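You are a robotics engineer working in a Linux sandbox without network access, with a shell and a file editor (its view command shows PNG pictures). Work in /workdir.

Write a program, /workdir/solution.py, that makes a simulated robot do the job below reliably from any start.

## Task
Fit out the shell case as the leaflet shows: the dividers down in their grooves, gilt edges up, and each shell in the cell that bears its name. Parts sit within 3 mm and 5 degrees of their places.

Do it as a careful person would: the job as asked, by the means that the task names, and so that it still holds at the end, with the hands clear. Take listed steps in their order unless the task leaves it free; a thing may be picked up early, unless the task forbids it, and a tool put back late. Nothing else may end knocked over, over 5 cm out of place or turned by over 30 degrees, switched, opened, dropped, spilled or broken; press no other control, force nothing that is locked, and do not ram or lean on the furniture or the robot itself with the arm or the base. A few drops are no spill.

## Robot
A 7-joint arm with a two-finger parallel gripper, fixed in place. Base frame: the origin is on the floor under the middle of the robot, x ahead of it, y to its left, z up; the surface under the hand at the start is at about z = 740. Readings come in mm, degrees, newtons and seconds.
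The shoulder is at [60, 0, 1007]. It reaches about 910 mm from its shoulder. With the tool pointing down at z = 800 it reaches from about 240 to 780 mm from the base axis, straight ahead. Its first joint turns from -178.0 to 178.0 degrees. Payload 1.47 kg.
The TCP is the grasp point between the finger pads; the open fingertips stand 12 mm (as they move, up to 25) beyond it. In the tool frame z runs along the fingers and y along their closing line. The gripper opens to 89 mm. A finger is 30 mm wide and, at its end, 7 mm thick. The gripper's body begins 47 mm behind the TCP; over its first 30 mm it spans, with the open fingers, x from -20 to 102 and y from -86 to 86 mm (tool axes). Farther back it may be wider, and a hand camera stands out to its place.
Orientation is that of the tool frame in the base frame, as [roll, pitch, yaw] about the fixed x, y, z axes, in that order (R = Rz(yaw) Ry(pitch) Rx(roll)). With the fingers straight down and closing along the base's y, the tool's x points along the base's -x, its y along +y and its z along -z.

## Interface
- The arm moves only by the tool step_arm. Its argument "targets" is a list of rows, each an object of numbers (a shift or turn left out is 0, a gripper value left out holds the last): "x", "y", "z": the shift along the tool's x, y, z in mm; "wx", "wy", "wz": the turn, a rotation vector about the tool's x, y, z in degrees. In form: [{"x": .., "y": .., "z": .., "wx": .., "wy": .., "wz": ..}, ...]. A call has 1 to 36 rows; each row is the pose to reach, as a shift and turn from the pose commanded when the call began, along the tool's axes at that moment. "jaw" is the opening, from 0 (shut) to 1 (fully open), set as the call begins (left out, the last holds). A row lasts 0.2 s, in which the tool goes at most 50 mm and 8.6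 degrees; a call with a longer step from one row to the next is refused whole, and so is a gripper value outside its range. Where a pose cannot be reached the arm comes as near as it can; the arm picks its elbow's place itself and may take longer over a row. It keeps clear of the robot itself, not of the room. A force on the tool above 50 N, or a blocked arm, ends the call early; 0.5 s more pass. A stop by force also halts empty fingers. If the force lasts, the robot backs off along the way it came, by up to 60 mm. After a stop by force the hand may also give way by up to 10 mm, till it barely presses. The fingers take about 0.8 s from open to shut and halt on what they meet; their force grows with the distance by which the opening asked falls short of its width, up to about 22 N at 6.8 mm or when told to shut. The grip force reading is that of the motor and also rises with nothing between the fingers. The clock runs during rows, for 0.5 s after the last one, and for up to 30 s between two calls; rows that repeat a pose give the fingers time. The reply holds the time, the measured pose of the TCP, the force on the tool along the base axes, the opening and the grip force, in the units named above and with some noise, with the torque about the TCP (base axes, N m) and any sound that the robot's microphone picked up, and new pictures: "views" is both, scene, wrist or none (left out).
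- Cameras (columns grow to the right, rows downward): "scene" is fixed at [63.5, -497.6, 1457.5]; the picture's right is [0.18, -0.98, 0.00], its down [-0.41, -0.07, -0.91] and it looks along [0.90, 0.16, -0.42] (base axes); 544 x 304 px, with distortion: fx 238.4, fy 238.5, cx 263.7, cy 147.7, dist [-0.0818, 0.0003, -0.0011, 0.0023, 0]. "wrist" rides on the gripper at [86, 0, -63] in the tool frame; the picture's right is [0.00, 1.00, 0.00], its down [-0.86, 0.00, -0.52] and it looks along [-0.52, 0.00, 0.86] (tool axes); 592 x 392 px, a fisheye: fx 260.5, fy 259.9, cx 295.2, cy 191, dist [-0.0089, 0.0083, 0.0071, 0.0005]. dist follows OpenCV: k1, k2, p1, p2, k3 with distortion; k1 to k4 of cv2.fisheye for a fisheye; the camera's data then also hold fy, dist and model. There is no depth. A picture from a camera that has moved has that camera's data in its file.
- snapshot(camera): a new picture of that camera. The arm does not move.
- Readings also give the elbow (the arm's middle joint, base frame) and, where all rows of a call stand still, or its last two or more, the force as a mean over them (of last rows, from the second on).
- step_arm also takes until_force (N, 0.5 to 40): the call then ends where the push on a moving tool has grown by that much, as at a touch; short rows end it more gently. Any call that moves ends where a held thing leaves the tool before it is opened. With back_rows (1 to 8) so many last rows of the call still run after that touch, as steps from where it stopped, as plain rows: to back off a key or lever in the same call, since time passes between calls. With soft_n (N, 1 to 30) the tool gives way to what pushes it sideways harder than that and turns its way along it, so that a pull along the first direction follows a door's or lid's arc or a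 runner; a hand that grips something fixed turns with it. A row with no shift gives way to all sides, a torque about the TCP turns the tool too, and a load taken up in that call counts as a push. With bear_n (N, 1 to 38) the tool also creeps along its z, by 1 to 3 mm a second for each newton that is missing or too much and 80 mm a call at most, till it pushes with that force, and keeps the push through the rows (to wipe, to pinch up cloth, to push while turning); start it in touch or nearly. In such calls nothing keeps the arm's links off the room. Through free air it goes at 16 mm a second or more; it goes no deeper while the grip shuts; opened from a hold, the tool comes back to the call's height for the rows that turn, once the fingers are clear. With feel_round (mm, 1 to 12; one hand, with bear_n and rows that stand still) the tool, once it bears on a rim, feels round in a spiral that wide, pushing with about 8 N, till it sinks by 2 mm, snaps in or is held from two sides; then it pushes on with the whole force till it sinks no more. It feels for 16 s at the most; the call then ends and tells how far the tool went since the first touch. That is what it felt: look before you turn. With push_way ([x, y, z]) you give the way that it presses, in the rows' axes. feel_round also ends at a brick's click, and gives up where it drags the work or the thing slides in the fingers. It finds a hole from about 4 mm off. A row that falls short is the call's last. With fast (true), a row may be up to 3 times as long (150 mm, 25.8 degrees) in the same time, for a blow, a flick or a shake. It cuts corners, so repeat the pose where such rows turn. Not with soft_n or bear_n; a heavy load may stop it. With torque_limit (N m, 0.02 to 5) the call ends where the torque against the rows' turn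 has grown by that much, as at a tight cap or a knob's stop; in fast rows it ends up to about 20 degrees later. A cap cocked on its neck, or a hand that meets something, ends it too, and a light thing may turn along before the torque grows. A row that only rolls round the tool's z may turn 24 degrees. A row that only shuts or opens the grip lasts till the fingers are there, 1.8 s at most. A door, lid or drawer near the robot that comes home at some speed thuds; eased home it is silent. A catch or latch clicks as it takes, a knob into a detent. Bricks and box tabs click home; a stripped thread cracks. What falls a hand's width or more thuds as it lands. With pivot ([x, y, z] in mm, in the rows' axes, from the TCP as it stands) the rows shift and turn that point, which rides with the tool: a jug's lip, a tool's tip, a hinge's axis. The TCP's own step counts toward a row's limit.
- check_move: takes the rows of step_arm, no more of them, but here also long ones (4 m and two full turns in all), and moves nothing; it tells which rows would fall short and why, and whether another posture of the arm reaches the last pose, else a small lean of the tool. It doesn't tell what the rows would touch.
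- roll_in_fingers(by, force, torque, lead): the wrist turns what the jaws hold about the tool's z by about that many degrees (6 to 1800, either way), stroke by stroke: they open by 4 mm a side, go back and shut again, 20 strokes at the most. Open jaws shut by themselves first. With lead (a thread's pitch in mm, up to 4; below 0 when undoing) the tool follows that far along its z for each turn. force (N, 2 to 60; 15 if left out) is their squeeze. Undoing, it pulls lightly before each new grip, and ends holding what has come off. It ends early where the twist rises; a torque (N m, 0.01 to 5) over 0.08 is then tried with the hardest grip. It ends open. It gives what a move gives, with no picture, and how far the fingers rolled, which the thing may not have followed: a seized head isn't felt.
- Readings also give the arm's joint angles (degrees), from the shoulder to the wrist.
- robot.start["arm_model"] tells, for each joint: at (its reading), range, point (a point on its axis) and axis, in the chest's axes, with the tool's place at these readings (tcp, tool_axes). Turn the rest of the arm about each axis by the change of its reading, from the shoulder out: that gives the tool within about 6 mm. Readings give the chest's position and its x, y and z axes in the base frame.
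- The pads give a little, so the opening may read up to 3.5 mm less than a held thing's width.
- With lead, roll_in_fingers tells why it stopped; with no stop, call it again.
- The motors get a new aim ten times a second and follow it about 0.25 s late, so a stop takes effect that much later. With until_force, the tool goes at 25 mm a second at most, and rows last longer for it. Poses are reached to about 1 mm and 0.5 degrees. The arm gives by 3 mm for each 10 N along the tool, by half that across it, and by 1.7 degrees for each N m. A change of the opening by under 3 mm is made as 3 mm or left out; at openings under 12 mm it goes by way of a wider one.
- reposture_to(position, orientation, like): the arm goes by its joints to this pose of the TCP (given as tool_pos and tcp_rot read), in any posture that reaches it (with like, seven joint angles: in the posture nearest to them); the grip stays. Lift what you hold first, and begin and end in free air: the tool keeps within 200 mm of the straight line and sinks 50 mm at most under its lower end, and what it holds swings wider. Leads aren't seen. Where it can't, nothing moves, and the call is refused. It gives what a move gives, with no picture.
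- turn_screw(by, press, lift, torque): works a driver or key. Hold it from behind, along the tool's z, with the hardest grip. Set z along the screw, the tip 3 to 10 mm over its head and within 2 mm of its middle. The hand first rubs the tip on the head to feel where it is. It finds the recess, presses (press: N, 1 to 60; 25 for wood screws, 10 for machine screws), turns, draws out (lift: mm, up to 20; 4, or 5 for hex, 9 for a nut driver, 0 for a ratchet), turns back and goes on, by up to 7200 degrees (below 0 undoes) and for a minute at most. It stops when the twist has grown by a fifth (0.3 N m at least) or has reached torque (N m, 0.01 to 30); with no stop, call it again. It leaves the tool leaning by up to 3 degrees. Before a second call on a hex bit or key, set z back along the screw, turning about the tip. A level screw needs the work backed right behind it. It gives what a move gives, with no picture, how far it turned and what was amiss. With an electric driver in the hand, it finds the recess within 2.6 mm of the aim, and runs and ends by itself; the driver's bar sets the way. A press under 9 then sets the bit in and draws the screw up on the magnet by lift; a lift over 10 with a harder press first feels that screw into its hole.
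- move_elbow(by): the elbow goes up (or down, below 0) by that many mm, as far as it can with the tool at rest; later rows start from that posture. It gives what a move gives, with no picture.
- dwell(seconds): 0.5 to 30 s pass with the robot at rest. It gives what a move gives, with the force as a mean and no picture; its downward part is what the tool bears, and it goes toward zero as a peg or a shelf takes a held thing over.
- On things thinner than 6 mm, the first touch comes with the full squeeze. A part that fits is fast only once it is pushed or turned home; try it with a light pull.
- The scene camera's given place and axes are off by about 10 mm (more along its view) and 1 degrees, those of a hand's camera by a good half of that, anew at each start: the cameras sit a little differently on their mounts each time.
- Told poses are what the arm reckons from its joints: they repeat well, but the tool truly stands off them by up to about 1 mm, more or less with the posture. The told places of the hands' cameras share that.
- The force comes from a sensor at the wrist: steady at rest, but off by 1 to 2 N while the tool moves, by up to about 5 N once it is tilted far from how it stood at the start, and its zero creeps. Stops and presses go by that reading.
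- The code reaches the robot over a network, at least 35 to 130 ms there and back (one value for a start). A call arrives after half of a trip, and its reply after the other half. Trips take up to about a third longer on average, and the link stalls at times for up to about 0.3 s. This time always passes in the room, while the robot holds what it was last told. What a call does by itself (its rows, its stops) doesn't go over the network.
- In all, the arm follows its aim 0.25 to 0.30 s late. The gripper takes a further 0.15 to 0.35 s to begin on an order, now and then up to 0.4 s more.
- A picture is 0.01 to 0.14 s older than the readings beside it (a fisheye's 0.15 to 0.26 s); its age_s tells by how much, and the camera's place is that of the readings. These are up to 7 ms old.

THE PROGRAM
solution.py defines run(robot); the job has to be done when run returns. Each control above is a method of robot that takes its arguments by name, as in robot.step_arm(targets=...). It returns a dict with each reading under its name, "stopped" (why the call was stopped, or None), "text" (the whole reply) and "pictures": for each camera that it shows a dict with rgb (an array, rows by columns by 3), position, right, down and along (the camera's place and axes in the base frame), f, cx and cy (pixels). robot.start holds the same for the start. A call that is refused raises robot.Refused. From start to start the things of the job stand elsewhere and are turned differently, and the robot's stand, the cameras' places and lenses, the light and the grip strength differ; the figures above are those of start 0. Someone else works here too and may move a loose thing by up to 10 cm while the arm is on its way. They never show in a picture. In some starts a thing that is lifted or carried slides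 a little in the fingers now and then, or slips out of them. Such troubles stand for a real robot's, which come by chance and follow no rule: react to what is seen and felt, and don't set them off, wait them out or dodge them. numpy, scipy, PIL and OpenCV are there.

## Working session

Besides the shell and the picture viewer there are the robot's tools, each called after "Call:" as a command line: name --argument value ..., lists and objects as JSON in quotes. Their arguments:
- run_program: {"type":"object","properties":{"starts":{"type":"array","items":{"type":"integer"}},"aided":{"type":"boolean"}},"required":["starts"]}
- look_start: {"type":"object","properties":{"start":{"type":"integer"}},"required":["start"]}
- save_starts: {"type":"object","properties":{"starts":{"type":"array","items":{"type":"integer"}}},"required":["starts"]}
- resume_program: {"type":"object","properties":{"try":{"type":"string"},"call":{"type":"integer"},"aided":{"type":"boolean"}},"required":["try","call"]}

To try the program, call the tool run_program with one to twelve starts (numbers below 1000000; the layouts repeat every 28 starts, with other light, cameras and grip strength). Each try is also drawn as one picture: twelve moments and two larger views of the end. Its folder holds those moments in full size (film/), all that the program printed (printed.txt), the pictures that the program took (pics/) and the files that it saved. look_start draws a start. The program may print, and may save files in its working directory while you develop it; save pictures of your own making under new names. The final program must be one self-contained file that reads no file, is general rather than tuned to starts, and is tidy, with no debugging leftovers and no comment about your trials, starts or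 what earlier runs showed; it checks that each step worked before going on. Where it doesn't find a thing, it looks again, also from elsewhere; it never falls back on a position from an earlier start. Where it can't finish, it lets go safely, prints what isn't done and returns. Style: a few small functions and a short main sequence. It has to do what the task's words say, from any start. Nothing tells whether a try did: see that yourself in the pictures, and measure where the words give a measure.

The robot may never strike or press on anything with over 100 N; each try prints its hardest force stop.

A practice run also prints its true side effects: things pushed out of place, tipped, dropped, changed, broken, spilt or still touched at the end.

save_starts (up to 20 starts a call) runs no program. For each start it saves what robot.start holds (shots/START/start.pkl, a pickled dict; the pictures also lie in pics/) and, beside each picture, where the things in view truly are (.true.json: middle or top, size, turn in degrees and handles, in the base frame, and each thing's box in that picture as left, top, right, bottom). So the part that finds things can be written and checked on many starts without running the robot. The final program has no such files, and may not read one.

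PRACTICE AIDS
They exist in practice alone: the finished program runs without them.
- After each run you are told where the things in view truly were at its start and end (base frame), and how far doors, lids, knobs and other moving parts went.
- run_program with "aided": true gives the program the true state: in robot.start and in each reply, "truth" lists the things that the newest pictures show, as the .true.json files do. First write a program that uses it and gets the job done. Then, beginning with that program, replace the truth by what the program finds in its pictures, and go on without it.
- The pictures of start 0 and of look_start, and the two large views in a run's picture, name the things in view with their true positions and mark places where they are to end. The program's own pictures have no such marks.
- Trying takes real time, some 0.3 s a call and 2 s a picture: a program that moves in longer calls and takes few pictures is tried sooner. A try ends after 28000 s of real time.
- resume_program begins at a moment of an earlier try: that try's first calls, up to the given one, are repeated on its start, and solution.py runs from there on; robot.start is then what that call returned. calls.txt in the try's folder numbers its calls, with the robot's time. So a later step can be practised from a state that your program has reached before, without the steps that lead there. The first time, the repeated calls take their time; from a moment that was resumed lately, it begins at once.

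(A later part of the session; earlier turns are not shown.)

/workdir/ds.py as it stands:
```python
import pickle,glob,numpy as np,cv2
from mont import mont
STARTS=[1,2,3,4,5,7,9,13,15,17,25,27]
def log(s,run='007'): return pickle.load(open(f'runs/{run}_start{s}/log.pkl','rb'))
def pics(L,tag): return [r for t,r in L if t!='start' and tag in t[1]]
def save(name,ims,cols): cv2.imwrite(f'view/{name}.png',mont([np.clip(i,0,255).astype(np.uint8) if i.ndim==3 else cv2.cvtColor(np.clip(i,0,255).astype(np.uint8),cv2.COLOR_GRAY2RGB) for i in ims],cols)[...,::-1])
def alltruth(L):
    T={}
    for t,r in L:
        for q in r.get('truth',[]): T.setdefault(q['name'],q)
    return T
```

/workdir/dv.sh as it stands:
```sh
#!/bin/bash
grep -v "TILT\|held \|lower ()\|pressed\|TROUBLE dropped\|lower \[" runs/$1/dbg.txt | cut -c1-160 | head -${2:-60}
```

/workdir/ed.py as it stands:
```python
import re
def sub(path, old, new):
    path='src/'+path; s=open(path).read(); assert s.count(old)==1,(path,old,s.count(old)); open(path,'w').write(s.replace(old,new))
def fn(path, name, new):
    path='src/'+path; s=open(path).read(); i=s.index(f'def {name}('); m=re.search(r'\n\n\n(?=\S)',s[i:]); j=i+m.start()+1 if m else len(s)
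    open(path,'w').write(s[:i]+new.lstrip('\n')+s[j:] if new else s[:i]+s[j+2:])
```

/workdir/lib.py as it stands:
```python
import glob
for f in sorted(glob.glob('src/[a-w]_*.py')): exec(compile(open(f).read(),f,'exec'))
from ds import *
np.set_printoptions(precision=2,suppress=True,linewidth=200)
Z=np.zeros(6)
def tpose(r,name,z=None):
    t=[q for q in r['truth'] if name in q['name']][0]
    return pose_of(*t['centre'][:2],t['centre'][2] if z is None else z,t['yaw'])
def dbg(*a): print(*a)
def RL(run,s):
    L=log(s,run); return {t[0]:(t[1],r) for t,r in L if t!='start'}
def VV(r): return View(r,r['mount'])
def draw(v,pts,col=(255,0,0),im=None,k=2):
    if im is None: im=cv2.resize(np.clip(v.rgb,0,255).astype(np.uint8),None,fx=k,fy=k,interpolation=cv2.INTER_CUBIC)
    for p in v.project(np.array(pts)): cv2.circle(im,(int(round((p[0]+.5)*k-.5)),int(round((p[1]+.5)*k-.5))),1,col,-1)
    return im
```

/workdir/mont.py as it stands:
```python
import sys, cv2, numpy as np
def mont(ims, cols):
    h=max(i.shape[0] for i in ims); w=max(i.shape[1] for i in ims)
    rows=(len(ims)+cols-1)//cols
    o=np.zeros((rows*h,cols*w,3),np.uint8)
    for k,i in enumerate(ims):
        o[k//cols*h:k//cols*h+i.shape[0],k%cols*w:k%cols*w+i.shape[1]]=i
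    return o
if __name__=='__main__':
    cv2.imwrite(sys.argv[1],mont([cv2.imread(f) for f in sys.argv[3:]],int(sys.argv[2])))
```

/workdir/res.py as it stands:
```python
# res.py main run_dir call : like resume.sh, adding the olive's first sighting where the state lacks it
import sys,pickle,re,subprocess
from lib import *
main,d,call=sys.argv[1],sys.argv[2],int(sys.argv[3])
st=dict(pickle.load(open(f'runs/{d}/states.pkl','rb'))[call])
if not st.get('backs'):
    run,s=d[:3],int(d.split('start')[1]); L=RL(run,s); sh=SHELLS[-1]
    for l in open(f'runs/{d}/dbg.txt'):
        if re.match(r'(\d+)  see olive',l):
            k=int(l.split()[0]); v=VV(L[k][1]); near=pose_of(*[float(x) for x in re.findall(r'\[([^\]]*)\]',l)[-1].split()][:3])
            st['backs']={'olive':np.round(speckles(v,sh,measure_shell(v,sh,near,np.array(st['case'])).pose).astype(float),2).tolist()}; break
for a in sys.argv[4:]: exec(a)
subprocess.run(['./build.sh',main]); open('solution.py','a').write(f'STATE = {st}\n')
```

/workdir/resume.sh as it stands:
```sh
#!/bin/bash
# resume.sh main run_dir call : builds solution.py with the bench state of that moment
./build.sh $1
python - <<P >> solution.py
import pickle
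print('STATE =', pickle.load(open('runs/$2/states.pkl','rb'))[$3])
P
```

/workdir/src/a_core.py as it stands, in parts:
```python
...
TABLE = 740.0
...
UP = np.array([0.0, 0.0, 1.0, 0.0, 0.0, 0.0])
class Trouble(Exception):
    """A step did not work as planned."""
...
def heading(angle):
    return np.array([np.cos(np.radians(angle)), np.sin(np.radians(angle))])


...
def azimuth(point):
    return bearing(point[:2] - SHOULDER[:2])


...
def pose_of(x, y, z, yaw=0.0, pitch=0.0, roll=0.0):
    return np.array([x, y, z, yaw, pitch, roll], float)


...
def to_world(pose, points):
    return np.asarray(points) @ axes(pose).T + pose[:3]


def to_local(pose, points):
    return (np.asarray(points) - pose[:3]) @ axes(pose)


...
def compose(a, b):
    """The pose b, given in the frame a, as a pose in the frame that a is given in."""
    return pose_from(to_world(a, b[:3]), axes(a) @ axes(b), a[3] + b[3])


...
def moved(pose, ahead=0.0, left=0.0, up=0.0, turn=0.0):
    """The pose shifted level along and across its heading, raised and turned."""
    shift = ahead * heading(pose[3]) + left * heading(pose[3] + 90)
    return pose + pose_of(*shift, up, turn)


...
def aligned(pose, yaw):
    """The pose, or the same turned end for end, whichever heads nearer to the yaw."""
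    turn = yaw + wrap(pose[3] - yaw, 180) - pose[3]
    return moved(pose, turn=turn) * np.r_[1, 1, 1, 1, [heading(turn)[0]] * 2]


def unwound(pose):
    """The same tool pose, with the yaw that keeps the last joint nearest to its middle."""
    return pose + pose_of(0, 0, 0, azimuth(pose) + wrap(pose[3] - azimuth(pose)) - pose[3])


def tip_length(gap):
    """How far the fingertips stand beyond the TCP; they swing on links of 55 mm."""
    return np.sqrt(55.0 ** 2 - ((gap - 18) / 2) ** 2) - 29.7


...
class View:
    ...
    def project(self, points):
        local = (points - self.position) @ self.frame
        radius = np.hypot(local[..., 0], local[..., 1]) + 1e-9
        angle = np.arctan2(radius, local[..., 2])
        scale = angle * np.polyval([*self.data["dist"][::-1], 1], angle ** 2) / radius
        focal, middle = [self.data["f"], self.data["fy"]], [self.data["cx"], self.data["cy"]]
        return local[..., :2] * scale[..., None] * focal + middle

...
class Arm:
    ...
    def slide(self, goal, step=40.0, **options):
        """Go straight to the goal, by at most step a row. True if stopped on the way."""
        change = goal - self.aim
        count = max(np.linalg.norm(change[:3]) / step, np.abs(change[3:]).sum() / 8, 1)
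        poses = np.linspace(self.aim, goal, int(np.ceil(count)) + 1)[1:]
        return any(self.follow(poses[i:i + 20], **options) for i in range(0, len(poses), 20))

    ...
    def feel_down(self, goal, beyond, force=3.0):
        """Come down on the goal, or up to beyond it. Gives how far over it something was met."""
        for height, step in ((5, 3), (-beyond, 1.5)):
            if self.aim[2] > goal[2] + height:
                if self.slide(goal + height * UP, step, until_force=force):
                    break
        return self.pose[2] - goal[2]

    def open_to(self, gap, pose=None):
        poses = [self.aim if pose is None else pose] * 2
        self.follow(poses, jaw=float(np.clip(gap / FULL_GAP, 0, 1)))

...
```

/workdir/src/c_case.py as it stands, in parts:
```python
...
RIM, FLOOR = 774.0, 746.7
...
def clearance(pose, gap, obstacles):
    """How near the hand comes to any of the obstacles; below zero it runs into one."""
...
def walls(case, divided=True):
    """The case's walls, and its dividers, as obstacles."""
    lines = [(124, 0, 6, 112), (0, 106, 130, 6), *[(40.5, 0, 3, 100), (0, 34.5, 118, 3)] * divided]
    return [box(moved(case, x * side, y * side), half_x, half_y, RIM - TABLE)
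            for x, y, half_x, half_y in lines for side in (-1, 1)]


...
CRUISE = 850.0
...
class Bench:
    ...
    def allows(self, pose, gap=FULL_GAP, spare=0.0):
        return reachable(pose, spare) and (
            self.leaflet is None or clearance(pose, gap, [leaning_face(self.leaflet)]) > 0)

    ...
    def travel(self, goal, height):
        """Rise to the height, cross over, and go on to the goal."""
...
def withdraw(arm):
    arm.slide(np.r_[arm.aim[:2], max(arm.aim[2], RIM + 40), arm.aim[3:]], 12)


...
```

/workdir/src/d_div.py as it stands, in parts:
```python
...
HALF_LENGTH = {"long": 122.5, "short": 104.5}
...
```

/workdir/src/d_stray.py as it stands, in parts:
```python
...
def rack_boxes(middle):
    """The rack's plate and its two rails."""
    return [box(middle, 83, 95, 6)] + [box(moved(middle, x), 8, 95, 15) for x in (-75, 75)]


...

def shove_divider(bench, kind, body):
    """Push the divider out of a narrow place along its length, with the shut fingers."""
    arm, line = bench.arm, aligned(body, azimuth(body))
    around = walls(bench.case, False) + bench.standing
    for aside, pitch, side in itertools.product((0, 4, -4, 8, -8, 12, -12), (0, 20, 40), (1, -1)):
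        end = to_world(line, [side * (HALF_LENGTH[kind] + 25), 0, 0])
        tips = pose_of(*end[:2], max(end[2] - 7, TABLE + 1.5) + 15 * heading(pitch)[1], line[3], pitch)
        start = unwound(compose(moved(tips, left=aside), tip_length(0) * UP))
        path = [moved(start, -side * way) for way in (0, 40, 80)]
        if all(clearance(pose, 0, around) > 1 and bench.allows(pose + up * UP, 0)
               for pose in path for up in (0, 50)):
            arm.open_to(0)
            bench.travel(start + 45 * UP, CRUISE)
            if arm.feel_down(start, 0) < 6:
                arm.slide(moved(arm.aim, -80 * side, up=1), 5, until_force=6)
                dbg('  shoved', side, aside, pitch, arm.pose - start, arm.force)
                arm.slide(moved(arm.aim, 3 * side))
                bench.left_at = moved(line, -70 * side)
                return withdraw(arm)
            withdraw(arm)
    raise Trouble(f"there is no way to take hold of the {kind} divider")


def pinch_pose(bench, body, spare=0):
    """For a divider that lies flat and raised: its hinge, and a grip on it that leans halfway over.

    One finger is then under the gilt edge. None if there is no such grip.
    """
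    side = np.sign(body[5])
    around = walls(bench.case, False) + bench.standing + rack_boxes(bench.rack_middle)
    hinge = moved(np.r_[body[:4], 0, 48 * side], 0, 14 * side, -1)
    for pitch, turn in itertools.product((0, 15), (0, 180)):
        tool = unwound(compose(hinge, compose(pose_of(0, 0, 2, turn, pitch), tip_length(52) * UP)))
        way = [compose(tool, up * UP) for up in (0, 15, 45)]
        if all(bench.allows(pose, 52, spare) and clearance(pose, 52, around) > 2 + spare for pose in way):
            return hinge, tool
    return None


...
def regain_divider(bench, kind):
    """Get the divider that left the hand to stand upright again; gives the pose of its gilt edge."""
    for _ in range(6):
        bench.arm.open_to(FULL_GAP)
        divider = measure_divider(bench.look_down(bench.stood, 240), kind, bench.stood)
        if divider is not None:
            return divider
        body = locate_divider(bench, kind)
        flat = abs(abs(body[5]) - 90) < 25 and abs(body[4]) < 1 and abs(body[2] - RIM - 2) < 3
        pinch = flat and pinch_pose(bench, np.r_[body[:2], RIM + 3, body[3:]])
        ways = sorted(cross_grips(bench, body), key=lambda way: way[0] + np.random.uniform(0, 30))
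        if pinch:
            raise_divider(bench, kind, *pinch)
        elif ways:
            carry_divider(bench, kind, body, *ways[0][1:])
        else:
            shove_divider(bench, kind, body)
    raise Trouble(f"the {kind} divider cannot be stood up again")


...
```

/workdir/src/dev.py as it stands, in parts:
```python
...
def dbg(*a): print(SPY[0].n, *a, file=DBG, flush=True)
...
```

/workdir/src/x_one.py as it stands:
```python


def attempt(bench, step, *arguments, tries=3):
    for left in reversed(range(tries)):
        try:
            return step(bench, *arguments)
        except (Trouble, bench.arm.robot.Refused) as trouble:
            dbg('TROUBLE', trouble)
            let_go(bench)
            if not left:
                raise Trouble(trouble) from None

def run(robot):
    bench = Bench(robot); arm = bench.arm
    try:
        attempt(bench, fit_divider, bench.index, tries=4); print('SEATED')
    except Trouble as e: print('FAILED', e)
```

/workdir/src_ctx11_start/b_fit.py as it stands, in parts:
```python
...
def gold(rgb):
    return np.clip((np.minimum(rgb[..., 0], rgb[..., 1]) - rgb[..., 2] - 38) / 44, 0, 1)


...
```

```bash
cd /workdir && echo == 22; ./dv.sh 048_start22 400 | awk '/SEATED 1/{p=1} p' | head -30; echo == 1; ./dv.sh 048_start1 60; echo == 8; ./dv.sh 048_start8 100 | awk '/SEATED 0/{p=1} p' | head -40; grep -c DROPPED runs/048_*/dbg.txt
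```

```text
== 22
583 SEATED 1
611 DROPPED short 0.25
644   stray 10.93 [611.3 190.2 742.6 176.1   0.3 103.9]
644    true [611.0, 190.0, 743.0] -4.0 90 [740.0, 746.0] err [ 0.3  0.3 -0.4] 0.1
650   across 0.2 37 [0.4 0.7 1.2]
652   got 28.1 [0.5 0.8 1.8]
658   put down -0.3 28.1 [0.6 0.9 0.4]
682   stray 9.14 [ 437.7   46.6  777.   109.8    0.  -102.9]
682    true [438.0, 47.0, 777.0] -70.0 90 [774.0, 780.0] err [ 0.3 -0.4  0. ] -0.2
688   across 0.6 53 [0.4 0.6 0.8]
690   got 28.1 [0.4 0.9 1. ]
698   put down 0.4 28.1 [-0.5  0.6  1.6]
722   stray 9.92 [408.2 114.8 777.6  79.4  -0.3 -79.4]
722    true [408.0, 116.0, 777.0] 80.0 90 [774.0, 780.0] err [-1.2 -0.4  0.6] -0.6
727   across 0.3 53 [-0.3  1.   0.8]
729   got 28.1 [0.2 1.  0.9]
735   put down 0.6 28.1 [-0.1  0.9  2. ]
757   stray 9.05 [ 431.4  -27.3  777.3  109.7    0.3 -104.2]
757    true [432.0, -28.0, 777.0] -70.0 90 [774.0, 780.0] err [-0.9 -0.3  0.3] -0.3
763   across -0.0 53 [-0.6  0.7  0.6]
765   got 28.1 [0.1 0.6 0.7]
771   put down 0.7 28.1 [0.1 0.7 1.5]
793   stray 9.66 [420.8 116.8 777.6  79.9  -0.4 -79.7]
793    true [421.0, 118.0, 777.0] 80.0 90 [774.0, 780.0] err [-1.2  0.   0.6] -0.1
798   across 0.0 53 [-0.1  0.8  0.9]
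800   got 27.7 [-0.2  0.6  1. ]
806   put down 0.7 27.7 [-0.4  0.5  1. ]
831   stray 8.9 [ 491.1  -21.8  776.8  109.9    0.  -105.1]
831    true [492.0, -22.0, 777.0] -70.0 90 [774.0, 780.0] err [-0.5 -0.8 -0.2] -0.1
837   across -0.7 53 [0. 0. 1.]
== 1
60 DROPPED long 0.1
84   stray 0.82 [578.9 453.6 760.1   4.4  -0.2  71.2]
84    true [577.0, 457.0, 765.0] 4.0 50 [754.0, 777.0] err [ 1.7 -3.5 -4.9] 0.4
91   shoved -1 12 0 [79.8  6.4  1.   0.1 -0.2 -0. ] [-0.5  0.1  0.4]
112   stray 0.62 [ 680.   428.5  737.2   91.6    2.  -140. ]
112    true [648.0, 459.0, 758.0] -1.0 90 [755.0, 761.0] err [ 32.6 -30.  -20.8] -87.4
112 TROUBLE there is no way to take hold of the long divider
140   stray 1.51 [600.9 342.3 758.  180.4  -0.5   8.9]
140    true [608.0, 441.0, 760.0] -1.0 9 [746.0, 774.0] err [ -5.4 -98.8  -2. ] 1.4
147   shoved 1 -8 20 [-79.9  -0.5   1.4   0.1   0.   -0.1] [ 2.5 -0.7  0.8]
174   stray 5.81 [589.5 451.1 759.4 170.5  -0.1 -13. ]
174    true [589.0, 451.0, 760.0] -10.0 12 [746.0, 774.0] err [ 0.5  0.2 -0.6] 0.5
182   across 0.2 20 [ 0.4 -0.8 -0.1]
184   got 5.9 [0.7 0.1 0. ]
192   put down -0.8 5.9 [ 0.2 -0.5 -0.1]
230 SEATED 0
250 TROUBLE there is no long divider in the rack
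272 TROUBLE there is no long divider in the rack
294 TROUBLE there is no long divider in the rack
316 TROUBLE there is no long divider in the rack
338 TROUBLE there is no long divider in the rack
360 TROUBLE there is no long divider in the rack
382 TROUBLE there is no long divider in the rack
== 8
174 SEATED 0
194 DROPPED long 0.17
218   stray 3.03 [450.5 545.  756.1 174.6  -0.2  93.3]
218    true [451.0, 545.0, 758.0] -5.0 90 [755.0, 761.0] err [-0.5 -0.  -1.9] -0.4
225   shoved -1 0 0 [79.3 -7.7  1.4 -0.2 -0.1  0.1] [-1.4  0.1  0.9]
251   stray 2.41 [ 554.3  590.7  739.8   89.8   -2.7 -131.8]
251    true [521.0, 545.0, 758.0] -2.0 90 [755.0, 761.0] err [ 31.6  46.8 -18.2] -88.2
251 TROUBLE there is no way to take hold of the long divider
278   stray 2.74 [ 555.8  616.7  736.8   89.7   -5.  -132. ]
278    true [521.0, 545.0, 758.0] -2.0 90 [755.0, 761.0] err [ 32.2  72.9 -21.2] -88.3
278 TROUBLE there is no way to take hold of the long divider
304   stray 1.48 [ 553.3  585.5  738.6   85.6   -1.9 -140.1]
304    true [521.0, 545.0, 758.0] -2.0 90 [755.0, 761.0] err [ 30.9  41.6 -19.4] 87.6
304 TROUBLE there is no way to take hold of the long divider
332   stray 3.24 [512.1 537.6 763.9   1.2  -1.1  76.4]
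332    true [521.0, 545.0, 758.0] -2.0 90 [755.0, 761.0] err [-8.6 -7.7  5.9] 3.2
337   across 18.0 53 [-0.5 -1.1  1.5]
337 TROUBLE the fingers came down on something by the long divider
362   stray 1.62 [ 552.6  617.5  741.9   89.1    0.5 -123. ]
362    true [521.0, 545.0, 758.0] -2.0 90 [755.0, 761.0] err [ 29.   73.5 -16.1] -88.9
362 TROUBLE there is no way to take hold of the long divider
387   stray 1.65 [ 557.6  614.4  735.8   88.2   -9.2 -128. ]
387    true [521.0, 545.0, 758.0] -2.0 90 [755.0, 761.0] err [ 34.2  70.7 -22.2] -89.8
387 TROUBLE there is no way to take hold of the long divider
runs/048_start1/dbg.txt:1
runs/048_start14/dbg.txt:4
runs/048_start18/dbg.txt:4
runs/048_start22/dbg.txt:3
runs/048_start3/dbg.txt:4
runs/048_start8/dbg.txt:2
```

```bash
cd /workdir && cat > e1.py <<'EOF'
from ed import *
fn('d_stray.py','shove_divider','''def shove_divider(bench, kind, body):
    """Push the divider out of a narrow place along its length, with the shut fingers."""
    arm, line = bench.arm, aligned(body, azimuth(body))
    around = walls(bench.case, False) + bench.standing + rack_boxes(bench.rack_middle)
    for aside, level, pitch, side in itertools.product(
            (0, 4, -4, 8, -8, 12, -12), (1.5, 7.5, 16.5), (0, 20, 40), (1, -1)):
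        end = to_world(line, [side * (HALF_LENGTH[kind] + 25), 0, 0])
        low = max(end[2] - 7, TABLE + level)
        tips = pose_of(*end[:2], low + 15 * heading(pitch)[1], line[3], pitch)
        start = unwound(compose(moved(tips, left=aside), tip_length(0) * UP))
        path = [moved(start, -side * way) for way in range(0, 81, 20)]
        if low < end[2] + 3 and all(clearance(pose, 0, around) > 1 and bench.allows(pose + up * UP, 0)
                                    for pose in path for up in (0, 50)):
            arm.open_to(0)
            bench.travel(start + 45 * UP, CRUISE)
            if arm.feel_down(start, 0) < 6:
                arm.slide(moved(arm.aim, -80 * side), 5, until_force=6)
                dbg('  shoved', side, aside, pitch, low, arm.pose - start, arm.force)
                arm.slide(moved(arm.aim, 3 * side))
                bench.left_at = moved(line, -55 * side)
                return withdraw(arm)
            withdraw(arm)
    raise Trouble(f"there is no way to take hold of the {kind} divider")
''')
sub('d_stray.py','''pinch_pose(bench, np.r_[body[:2], RIM + 3, body[3:]])''','''pinch_pose(bench, np.r_[body[:2], RIM + 3, body[3:]], -2)''')
sub('d_stray.py','def pinch_pose(bench, body, spare=0):','def pinch_pose(bench, body, spare):')
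EOF
python e1.py; python res.py src/x_one.py 048_start8 198 "st['index']=1"
```

```text
(no output)
```

Call:
resume_program --try "048_start8" --call 198 --aided true

```text
start 8: the program ran to its end; ended at 613 s after 149 calls; force stops 0; side effects: none; picture: runs/049_start8/film.png
truly, at the start (base frame, mm): shell case middle [430.0, 340.0, 757.0], turned -90.0 degrees; long divider middle [460.0, 663.0, 760.0], turned -4.0 degrees; long divider middle [456.0, 615.0, 760.0], turned -4.0 degrees; short divider middle [453.0, 567.0, 760.0], turned -4.0 degrees; short divider middle [449.0, 519.0, 760.0], turned -4.0 degrees; small scallop shell middle [458.0, 95.0, 747.0], turned -31.0 degrees; small whelk shell middle [760.0, 67.0, 753.0], turned -169.0 degrees; small cockle shell middle [436.0, -62.0, 750.0], turned 135.0 degrees; small cowrie shell middle [364.0, 51.0, 750.0], turned -122.0 degrees; small red starfish middle [634.0, -53.0, 747.0], turned -98.0 degrees; small moon snail shell middle [627.0, 51.0, 750.0], turned 130.0 degrees; small turret shell middle [604.0, 320.0, 749.0], turned -3.0 degrees; small urchin shell middle [670.0, 128.0, 751.0], turned 171.0 degrees; small olive shell middle [661.0, 229.0, 750.0], turned -146.0 degrees; divider block middle [455.0, 591.0, 747.0], turned -4.0 degrees
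truly, at the end (base frame, mm): shell case middle [430.0, 340.0, 757.0], turned -90.0 degrees; long divider middle [465.0, 340.0, 760.0], turned 90.0 degrees; long divider middle [396.0, 341.0, 760.0], turned 90.0 degrees; short divider middle [453.0, 567.0, 760.0], turned -4.0 degrees; short divider middle [449.0, 519.0, 760.0], turned -4.0 degrees; small scallop shell middle [458.0, 95.0, 747.0], turned -31.0 degrees; small whelk shell middle [760.0, 67.0, 753.0], turned -169.0 degrees; small cockle shell middle [436.0, -62.0, 750.0], turned 135.0 degrees; small cowrie shell middle [364.0, 51.0, 750.0], turned -122.0 degrees; small red starfish middle [634.0, -53.0, 747.0], turned -98.0 degrees; small moon snail shell middle [627.0, 51.0, 750.0], turned 130.0 degrees; small turret shell middle [604.0, 320.0, 749.0], turned -3.0 degrees; small urchin shell middle [670.0, 128.0, 751.0], turned 171.0 degrees; small olive shell middle [661.0, 229.0, 750.0], turned -146.0 degrees; divider block middle [455.0, 591.0, 747.0], turned -4.0 degrees
SEATED
```

```bash
cd /workdir && ./dv.sh 049_start8; python res.py src/x_one.py 048_start1 64 "st['index']=0"
```

```text
22   stray 2.98 [451.1 544.8 755.6 174.6   0.1  94.4]
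22    true [451.0, 545.0, 758.0] -5.0 90 [755.0, 761.0] err [ 0.1 -0.2 -2.4] -0.4
29   shoved -1 0 0 756.5 [79.7 -8.3 -0.7 -0.1 -0.  -0.1] [-0.1 -0.1  0.2]
59   stray 4.87 [519.5 537.6 757.5 176.    0.1 -80.4]
59    true [521.0, 539.0, 758.0] -5.0 90 [755.0, 761.0] err [-1.4 -1.6 -0.5] 1.0
65   across -0.4 53 [-1.1 -1.1  0.1]
67   got 28.1 [-1.3 -1.1  0.2]
73   put down -0.2 28.1 [-1.2 -0.5  0.6]
100   stray 10.89 [383.2 390.3 777.   45.5   0.4  79.4]
100    true [383.0, 389.0, 777.0] 45.0 90 [774.0, 780.0] err [1.  0.7 0. ] 0.5
108   pinched 6.0 [2.1 1.3 1.6]
113   put down 8.5 6.0 [ 0.2 -0.4  1.1]
```

Call:
resume_program --try "048_start1" --call 64 --aided true

```text
start 1: the program ran to its end; ended at 448 s after 178 calls; force stops 0; side effects: none; picture: runs/050_start1/film.png
truly, at the start (base frame, mm): shell case middle [568.0, 157.0, 757.0], turned 173.0 degrees; long divider middle [578.0, 493.0, 760.0], turned 4.0 degrees; long divider middle [582.0, 445.0, 760.0], turned 4.0 degrees; short divider middle [586.0, 397.0, 760.0], turned 4.0 degrees; short divider middle [589.0, 349.0, 760.0], turned 4.0 degrees; small scallop shell middle [540.0, -251.0, 747.0], turned -96.0 degrees; small whelk shell middle [715.0, -43.0, 753.0], turned 41.0 degrees; small cockle shell middle [380.0, -157.0, 750.0], turned -125.0 degrees; small cowrie shell middle [316.0, -18.0, 750.0], turned 74.0 degrees; small red starfish middle [756.0, 55.0, 747.0], turned 7.0 degrees; small moon snail shell middle [637.0, -19.0, 750.0], turned 155.0 degrees; small turret shell middle [642.0, -120.0, 749.0], turned 61.0 degrees; small urchin shell middle [319.0, 72.0, 751.0], turned 147.0 degrees; small olive shell middle [444.0, -80.0, 750.0], turned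 -148.0 degrees
truly, at the end (base frame, mm): shell case middle [568.0, 157.0, 757.0], turned 173.0 degrees; long divider middle [649.0, 467.0, 758.0], turned 4.0 degrees; long divider middle [582.0, 444.0, 760.0], turned 4.0 degrees; short divider middle [586.0, 397.0, 760.0], turned 4.0 degrees; short divider middle [589.0, 349.0, 760.0], turned 4.0 degrees; small scallop shell middle [540.0, -251.0, 747.0], turned -96.0 degrees; small whelk shell middle [715.0, -43.0, 753.0], turned 41.0 degrees; small cockle shell middle [380.0, -157.0, 750.0], turned -125.0 degrees; small cowrie shell middle [316.0, -18.0, 750.0], turned 74.0 degrees; small red starfish middle [756.0, 55.0, 747.0], turned 7.0 degrees; small moon snail shell middle [637.0, -19.0, 750.0], turned 155.0 degrees; small turret shell middle [642.0, -120.0, 749.0], turned 61.0 degrees; small urchin shell middle [319.0, 72.0, 751.0], turned 147.0 degrees; small olive shell middle [444.0, -80.0, 750.0], turned -148.0 degrees; divider block middle [584.0, 421.0, 747.0], turned 4.0 degrees
FAILED there is no way to take hold of the long divider
```

```bash
cd /workdir && ./dv.sh 050_start1; python res.py src/x_one.py 048_start22 662 "st['index']=2"
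```

```text
22   stray 0.75 [579.2 453.7 759.9   4.5  -0.4  69.3]
22    true [577.0, 457.0, 765.0] 4.0 50 [754.0, 777.0] err [ 1.9 -3.5 -5.1] 0.5
29   shoved -1 12 0 756.5 [80.2  6.4 -0.6 -0.  -0.  -0.1] [ 0.2 -0.4  0.3]
50   stray 1.77 [649.3 467.4 745.8 184.4  -4.8 123.1]
50    true [649.0, 467.0, 758.0] 4.0 90 [755.0, 761.0] err [  0.3   0.3 -12.2] 0.4
50 TROUBLE there is no way to take hold of the long divider
94   stray 3.12 [651.5 470.4 752.4 182.2   0.2 106.7]
94    true [649.0, 467.0, 758.0] 4.0 90 [755.0, 761.0] err [ 2.7  3.3 -5.6] -1.8
94 TROUBLE there is no way to take hold of the long divider
120   stray 2.5 [ 654.4  472.5  747.4  180.2   -1.9 -101.8]
120    true [649.0, 467.0, 758.0] 4.0 90 [755.0, 761.0] err [  5.8   5.1 -10.6] -3.8
120 TROUBLE there is no way to take hold of the long divider
149   stray 2.34 [652.  472.9 761.8 181.3   3.5 110.3]
149    true [649.0, 467.0, 758.0] 4.0 90 [755.0, 761.0] err [3.4 5.7 3.8] -2.7
156   shoved -1 0 0 763.8750201390721 [79.8  1.6 -0.7  0.1 -0.2 -0. ] [ 0.   0.4 -0.4]
177   stray 2.14 [ 649.7  470.   744.4  181.7    0.3 -109.4]
177    true [649.0, 467.0, 758.0] 4.0 90 [755.0, 761.0] err [  0.9   3.  -13.6] -2.3
177 TROUBLE there is no way to take hold of the long divider
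```

Call:
resume_program --try "048_start22" --call 662 --aided true

```text
start 22: the program ran to its end; ended at 1818 s after 299 calls; force stops 0; side effects: none; picture: runs/051_start22/film.png
truly, at the start (base frame, mm): shell case middle [474.0, 49.0, 757.0], turned -175.0 degrees; long divider middle [657.0, 387.0, 760.0], turned -8.0 degrees; long divider middle [651.0, 339.0, 760.0], turned -8.0 degrees; short divider middle [644.0, 292.0, 760.0], turned -8.0 degrees; short divider middle [637.0, 244.0, 760.0], turned -8.0 degrees; small scallop shell middle [717.0, -127.0, 747.0], turned -114.0 degrees; small whelk shell middle [719.0, -356.0, 753.0], turned -85.0 degrees; small cockle shell middle [539.0, -398.0, 750.0], turned 59.0 degrees; small cowrie shell middle [634.0, -147.0, 750.0], turned -94.0 degrees; small red starfish middle [776.0, -247.0, 747.0], turned 103.0 degrees; small moon snail shell middle [548.0, -141.0, 750.0], turned -107.0 degrees; small turret shell middle [556.0, -288.0, 749.0], turned 78.0 degrees; small urchin shell middle [668.0, 75.0, 751.0], turned 140.0 degrees; small olive shell middle [399.0, -257.0, 750.0], turned 159.0 degrees
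truly, at the end (base frame, mm): shell case middle [474.0, 49.0, 757.0], turned -175.0 degrees; long divider middle [477.0, 15.0, 760.0], turned 5.0 degrees; long divider middle [471.0, 84.0, 760.0], turned 5.0 degrees; short divider middle [434.0, 46.0, 760.0], turned -85.0 degrees; short divider middle [637.0, 244.0, 760.0], turned -8.0 degrees; small scallop shell middle [717.0, -127.0, 747.0], turned -114.0 degrees; small whelk shell middle [719.0, -356.0, 753.0], turned -85.0 degrees; small cockle shell middle [539.0, -398.0, 750.0], turned 59.0 degrees; small cowrie shell middle [634.0, -147.0, 750.0], turned -94.0 degrees; small red starfish middle [776.0, -247.0, 747.0], turned 103.0 degrees; small moon snail shell middle [548.0, -141.0, 750.0], turned -107.0 degrees; small turret shell middle [556.0, -288.0, 749.0], turned 78.0 degrees; small urchin shell middle [668.0, 75.0, 751.0], turned 140.0 degrees; divider block middle [647.0, 315.0, 747.0], turned -8.0 degrees
SEATED
```

```bash
cd /workdir && ./dv.sh 051_start22 30;  ./dv.sh 048_start22 400 | awk '/SEATED 1/{exit} 1' | grep -v true | head -70
```

```text
24   stray 8.7 [ 437.6   46.6  776.8  109.9    0.1 -103. ]
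24    true [438.0, 47.0, 777.0] -70.0 90 [774.0, 780.0] err [ 0.2 -0.5 -0.2] -0.1
30   across -0.2 53 [0.3 1.  1. ]
32   got 28.1 [0.2 1.1 0.9]
38   put down -0.3 27.7 [-0.2  0.7  1.5]
63   stray 9.76 [480.4 120.8 777.   79.5   0.2 -79.5]
63    true [480.0, 123.0, 777.0] 80.0 90 [774.0, 780.0] err [-2.1 -0.8 -0. ] -0.5
68   across 0.0 53 [-0.7  0.7  1.1]
70   got 27.7 [0.2 0.6 1. ]
76   put down -0.2 27.7 [0.1 0.9 1.7]
98   stray 8.66 [ 402.    39.9  777.5  110.     0.2 -101.6]
98    true [403.0, 40.0, 777.0] -70.0 90 [774.0, 780.0] err [-0.2 -1.   0.5] -0.0
104   across 0.2 53 [0.1 0.8 0.7]
106   got 28.1 [0.2 0.8 0.6]
112   put down 0.6 28.1 [0.  0.5 1.1]
136   stray 9.66 [426.9  44.6 777.6  79.4  -0.1 -79.3]
136    true [427.0, 45.0, 777.0] 80.0 90 [774.0, 780.0] err [-0.4  0.   0.6] -0.6
141   across 0.3 53 [-0.1  0.7  0.8]
143   got 28.1 [-0.3  0.6  0.5]
149   put down 0.8 28.1 [0.3 0.5 1.6]
171   stray 8.91 [ 413.1   43.5  776.9  109.7    0.1 -102. ]
171    true [414.0, 44.0, 777.0] -70.0 90 [774.0, 780.0] err [ 0.2 -1.  -0.1] -0.3
177   across 0.5 53 [-0.3  0.8  0.6]
179   got 28.1 [-0.1  0.4  0.8]
184   put down 6.3 27.7 [0.2 0.5 1.7]
206   stray 9.68 [378.8  41.2 777.7  79.6   0.3 -78.9]
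206    true [379.0, 42.0, 777.0] 80.0 90 [774.0, 780.0] err [-0.9  0.1  0.7] -0.4
211   across -0.5 53 [0.  0.4 0.6]
213   got 28.1 [0.  0.4 0.5]
219   put down 0.9 28.1 [-0.3  0.   0.8]
73 DROPPED long 0.52
101   stray 11.87 [560.7 181.2 753.6 178.8   0.   -2.9]
107   across 0.1 31 [-0.5  0.8  0.1]
109   got 6.1 [-0.2  0.7  0.3]
115   put down -0.1 6.1 [0.  0.2 0. ]
149 SEATED 0
173 DROPPED long 0.27
201   stray 3.02 [610.4 268.3 757.6 171.8  -0.4 -77.9]
207   across -0.1 53 [-0.1  0.6  0.2]
209   got 28.1 [0.  0.8 0.8]
214   put down 6.4 27.7 [0.  0.6 0.8]
236   stray 10.79 [ 419.9   91.7  776.4   49.7   -0.2 -103.5]
241   across -0.1 53 [0.5 0.6 0.2]
243   got 27.7 [0.2 0.5 0.9]
249   put down -0.7 27.7 [0.2 0.7 0.7]
274   stray 9.99 [507.6  75.7 776.7  49.8   0.1  76.8]
279   across 0.0 53 [0.2 0.5 0.5]
281   got 27.7 [0.4 0.7 0.2]
287   put down -0.0 27.7 [0.2 0.7 1.2]
309   stray 11.63 [ 396.4  103.2  776.3   49.6   -0.1 -102.7]
314   across -0.0 53 [ 0.5  0.9 -0.2]
316   got 27.7 [0.3 1.1 0.4]
322   put down -0.4 27.7 [0.6 0.8 0.8]
347   stray 10.13 [518.4  75.9 776.6  50.2   0.   76.5]
352   across -0.0 53 [0.  1.4 0.1]
354   got 28.1 [ 0.1  1.2 -0.1]
360   put down -0.1 28.1 [0.3 1.  0.5]
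382   stray 11.61 [ 396.8  103.4  776.    49.9   -0.  -101.5]
387   across 0.2 53 [0.5 1.2 0.3]
389   got 28.1 [0.4 0.9 0.3]
395   put down -0.6 27.7 [-0.1  0.6  0.8]
397 TROUBLE the long divider cannot be stood up again
426   stray 10.16 [530.6  77.8 776.6  49.9   0.1  76.5]
431   across -0.1 53 [ 0.5  1.4 -0.2]
433   got 27.7 [0.5 1.1 0.2]
439   put down -0.2 27.7 [0.5 0.6 0.3]
461   stray 11.6 [ 396.3  103.   776.    49.9    0.  -100.1]
466   across 0.3 53 [0.1 0.6 0.6]
468   got 27.7 [0.3 1.  0.2]
474   put down -0.7 27.7 [-0.3  1.3  0.6]
499   stray 10.16 [507.8  75.8 776.6  50.    0.1  76.8]
504   across 0.3 53 [0.  0.6 0.5]
506   got 28.1 [0.3 0.6 0.5]
512   put down 0.1 27.7 [0.4 0.6 0.5]
536   stray 11.48 [398.9  90.3 774.1  49.6   0.3 104.9]
544   pinched 6.1 [0.1 1.5 0.7]
549   put down 8.0 6.1 [0.8 0.6 0.9]
```

```bash
cd /workdir && cat > t3.py <<'EOF'
from lib import *
L=RL('048',22)
ks=[k for k in sorted(L) if 288<k<=309][-7:]
body=pose_of(396.4,103.2,776.5,49.6)
ims=[]
for k in ks:
    v=VV(L[k][1]); p=v.project(body[:3]).astype(int)
    im=np.clip(v.rgb,0,255).astype(np.uint8); g=(gold(v.rgb)*255).astype(np.uint8)
    im=cv2.copyMakeBorder(im,200,200,200,200,cv2.BORDER_CONSTANT)[p[1]+200-110:p[1]+200+110,p[0]+200-150:p[0]+200+150]
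    ims.append(im); print(k,to_local(body,v.position))
ims.append(ims[0]*0)
save(np.vstack([np.hstack(ims[:4]),np.hstack(ims[4:])]),'a')
EOF
python t3.py
```

```text
296 [  6.31   0.8  239.82]
299 [-145.39    1.29  207.32]
301 [ -75.14 -125.64  208.02]
303 [  71.1  -128.63  208.02]
305 [145.94  -3.6  208.18]
307 [ 75.49 124.7  208.02]
309 [-70.13 127.31 208.41]Traceback (most recent call last):
  File "/workdir/t3.py", line 12, in <module>
    save(np.vstack([np.hstack(ims[:4]),np.hstack(ims[4:])]),'a')
    ~~~~^^^^^^^^^^^^^^^^^^^^^^^^^^^^^^^^^^^^^^^^^^^^^^^^^^^^^^^^
TypeError: save() missing 1 required positional argument: 'cols'
```

View /workdir/view/a.png

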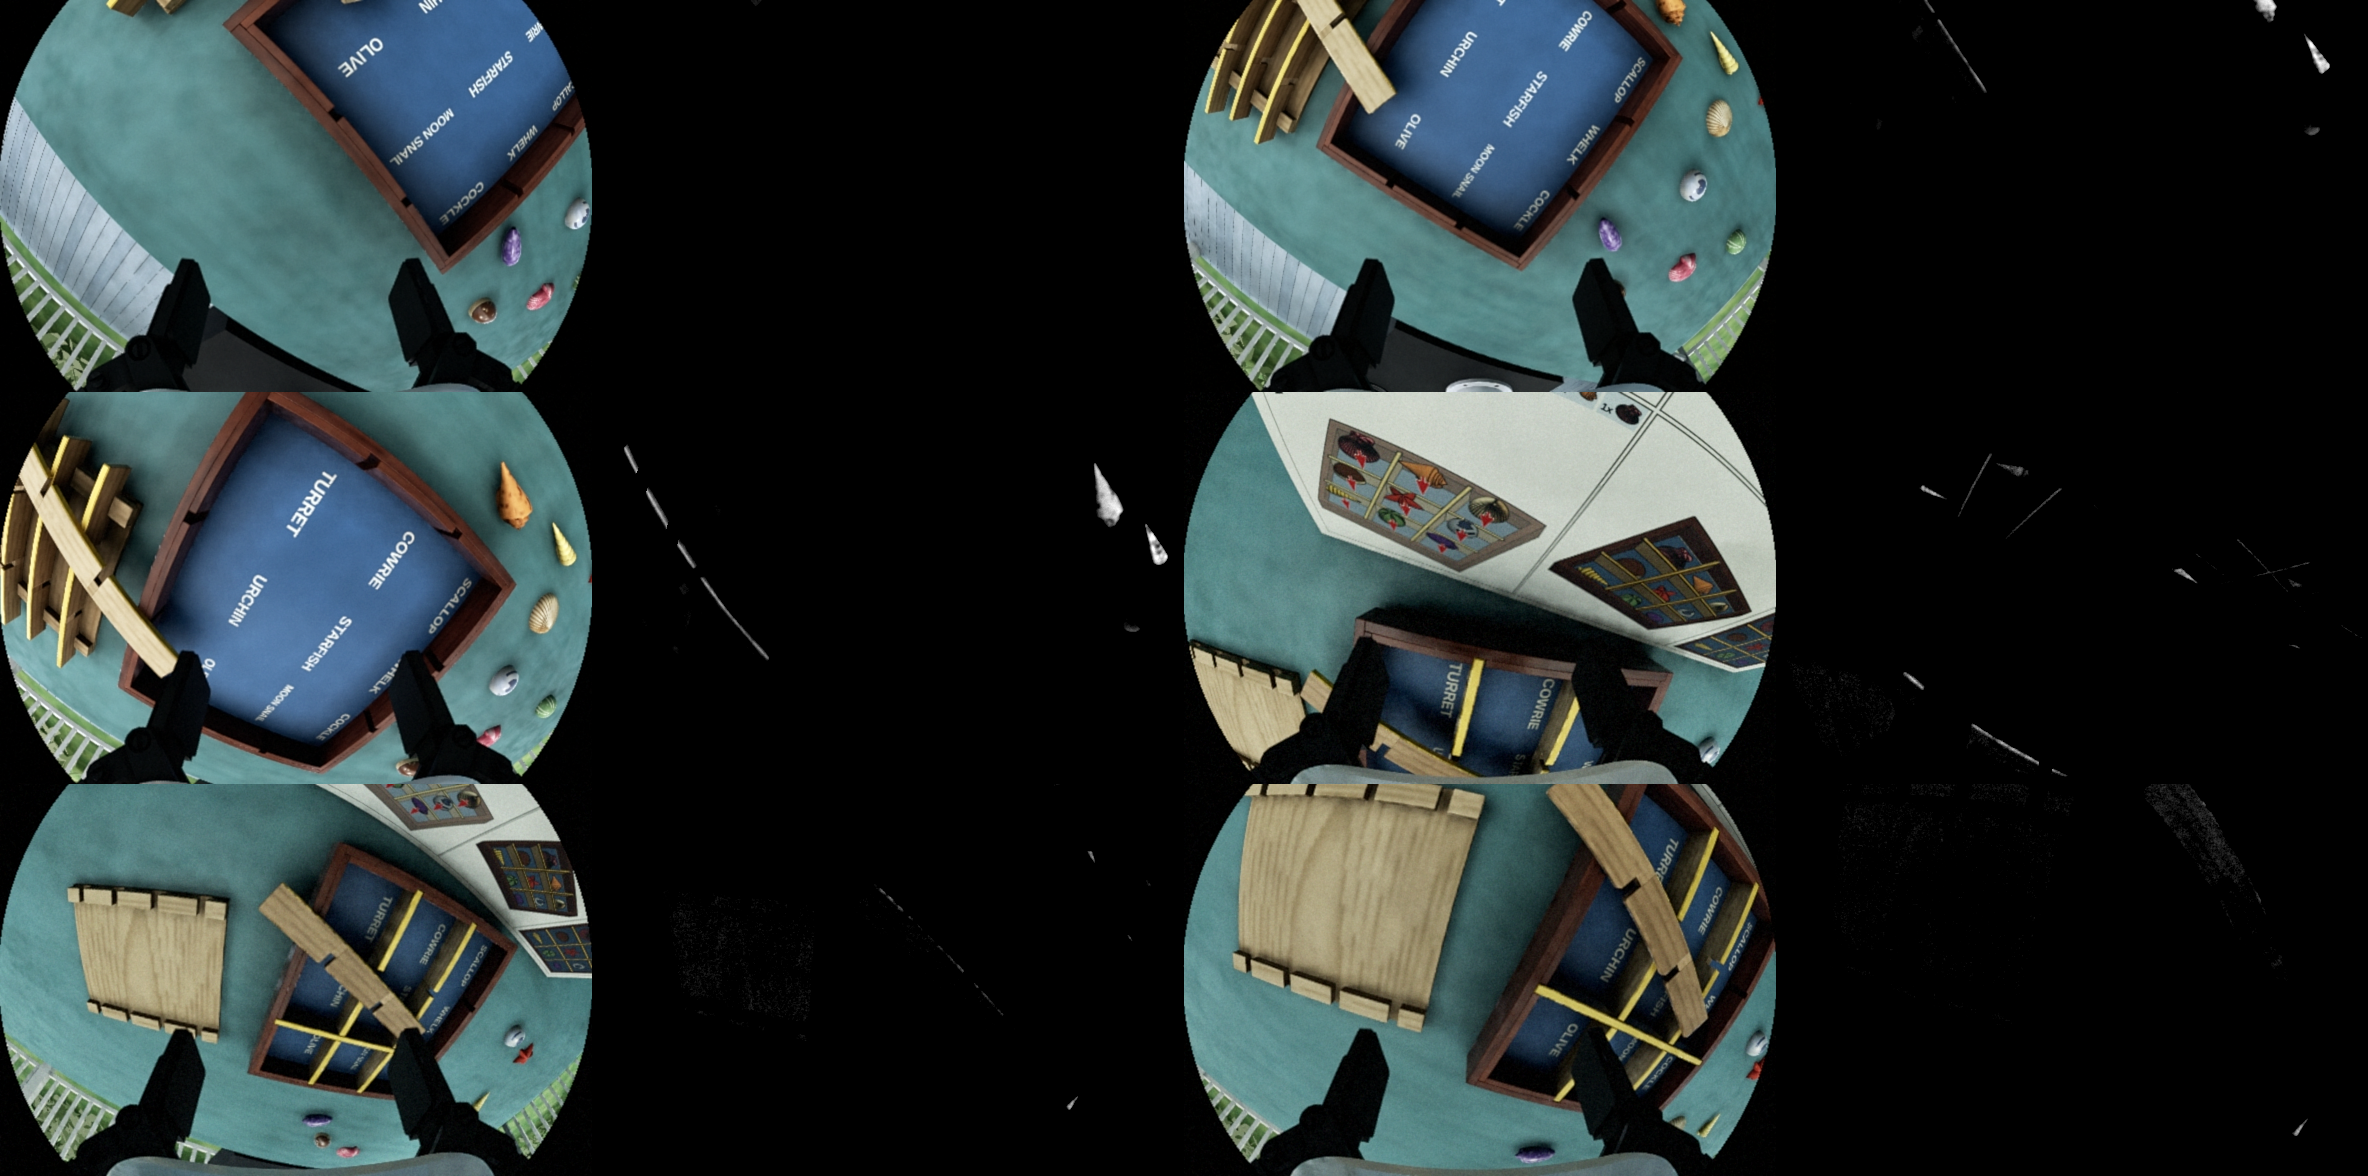

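```bash
cd /workdir && grep -n "def save" -A8 ds.py; sed -i "s/^save(np.vstack.*/save(ims,'a',4)/" t3.py; python t3.py >/dev/null || (sed -i "s/^save(ims.*/save('a',ims,4)/" t3.py; python t3.py)
```

```text
6:def save(name,ims,cols): cv2.imwrite(f'view/{name}.png',mont([np.clip(i,0,255).astype(np.uint8) if i.ndim==3 else cv2.cvtColor(np.clip(i,0,255).astype(np.uint8),cv2.COLOR_GRAY2RGB) for i in ims],cols)[...,::-1])
7-def alltruth(L):
8-    T={}
9-    for t,r in L:
10-        for q in r.get('truth',[]): T.setdefault(q['name'],q)
11-    return T
296 [  6.31   0.8  239.82]
299 [-145.39    1.29  207.32]
301 [ -75.14 -125.64  208.02]
303 [  71.1  -128.63  208.02]
305 [145.94  -3.6  208.18]
307 [ 75.49 124.7  208.02]
309 [-70.13 127.31 208.41]Traceback (most recent call last):
  File "/workdir/t3.py", line 12, in <module>
    save(ims,'a',4)
    ~~~~^^^^^^^^^^^
  File "/workdir/ds.py", line 6, in save
    def save(name,ims,cols): cv2.imwrite(f'view/{name}.png',mont([np.clip(i,0,255).astype(np.uint8) if i.ndim==3 else cv2.cvtColor(np.clip(i,0,255).astype(np.uint8),cv2.COLOR_GRAY2RGB) for i in ims],cols)[...,::-1])
                                                                                                       ^^^^^^
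AttributeError: 'str' object has no attribute 'ndim'
```

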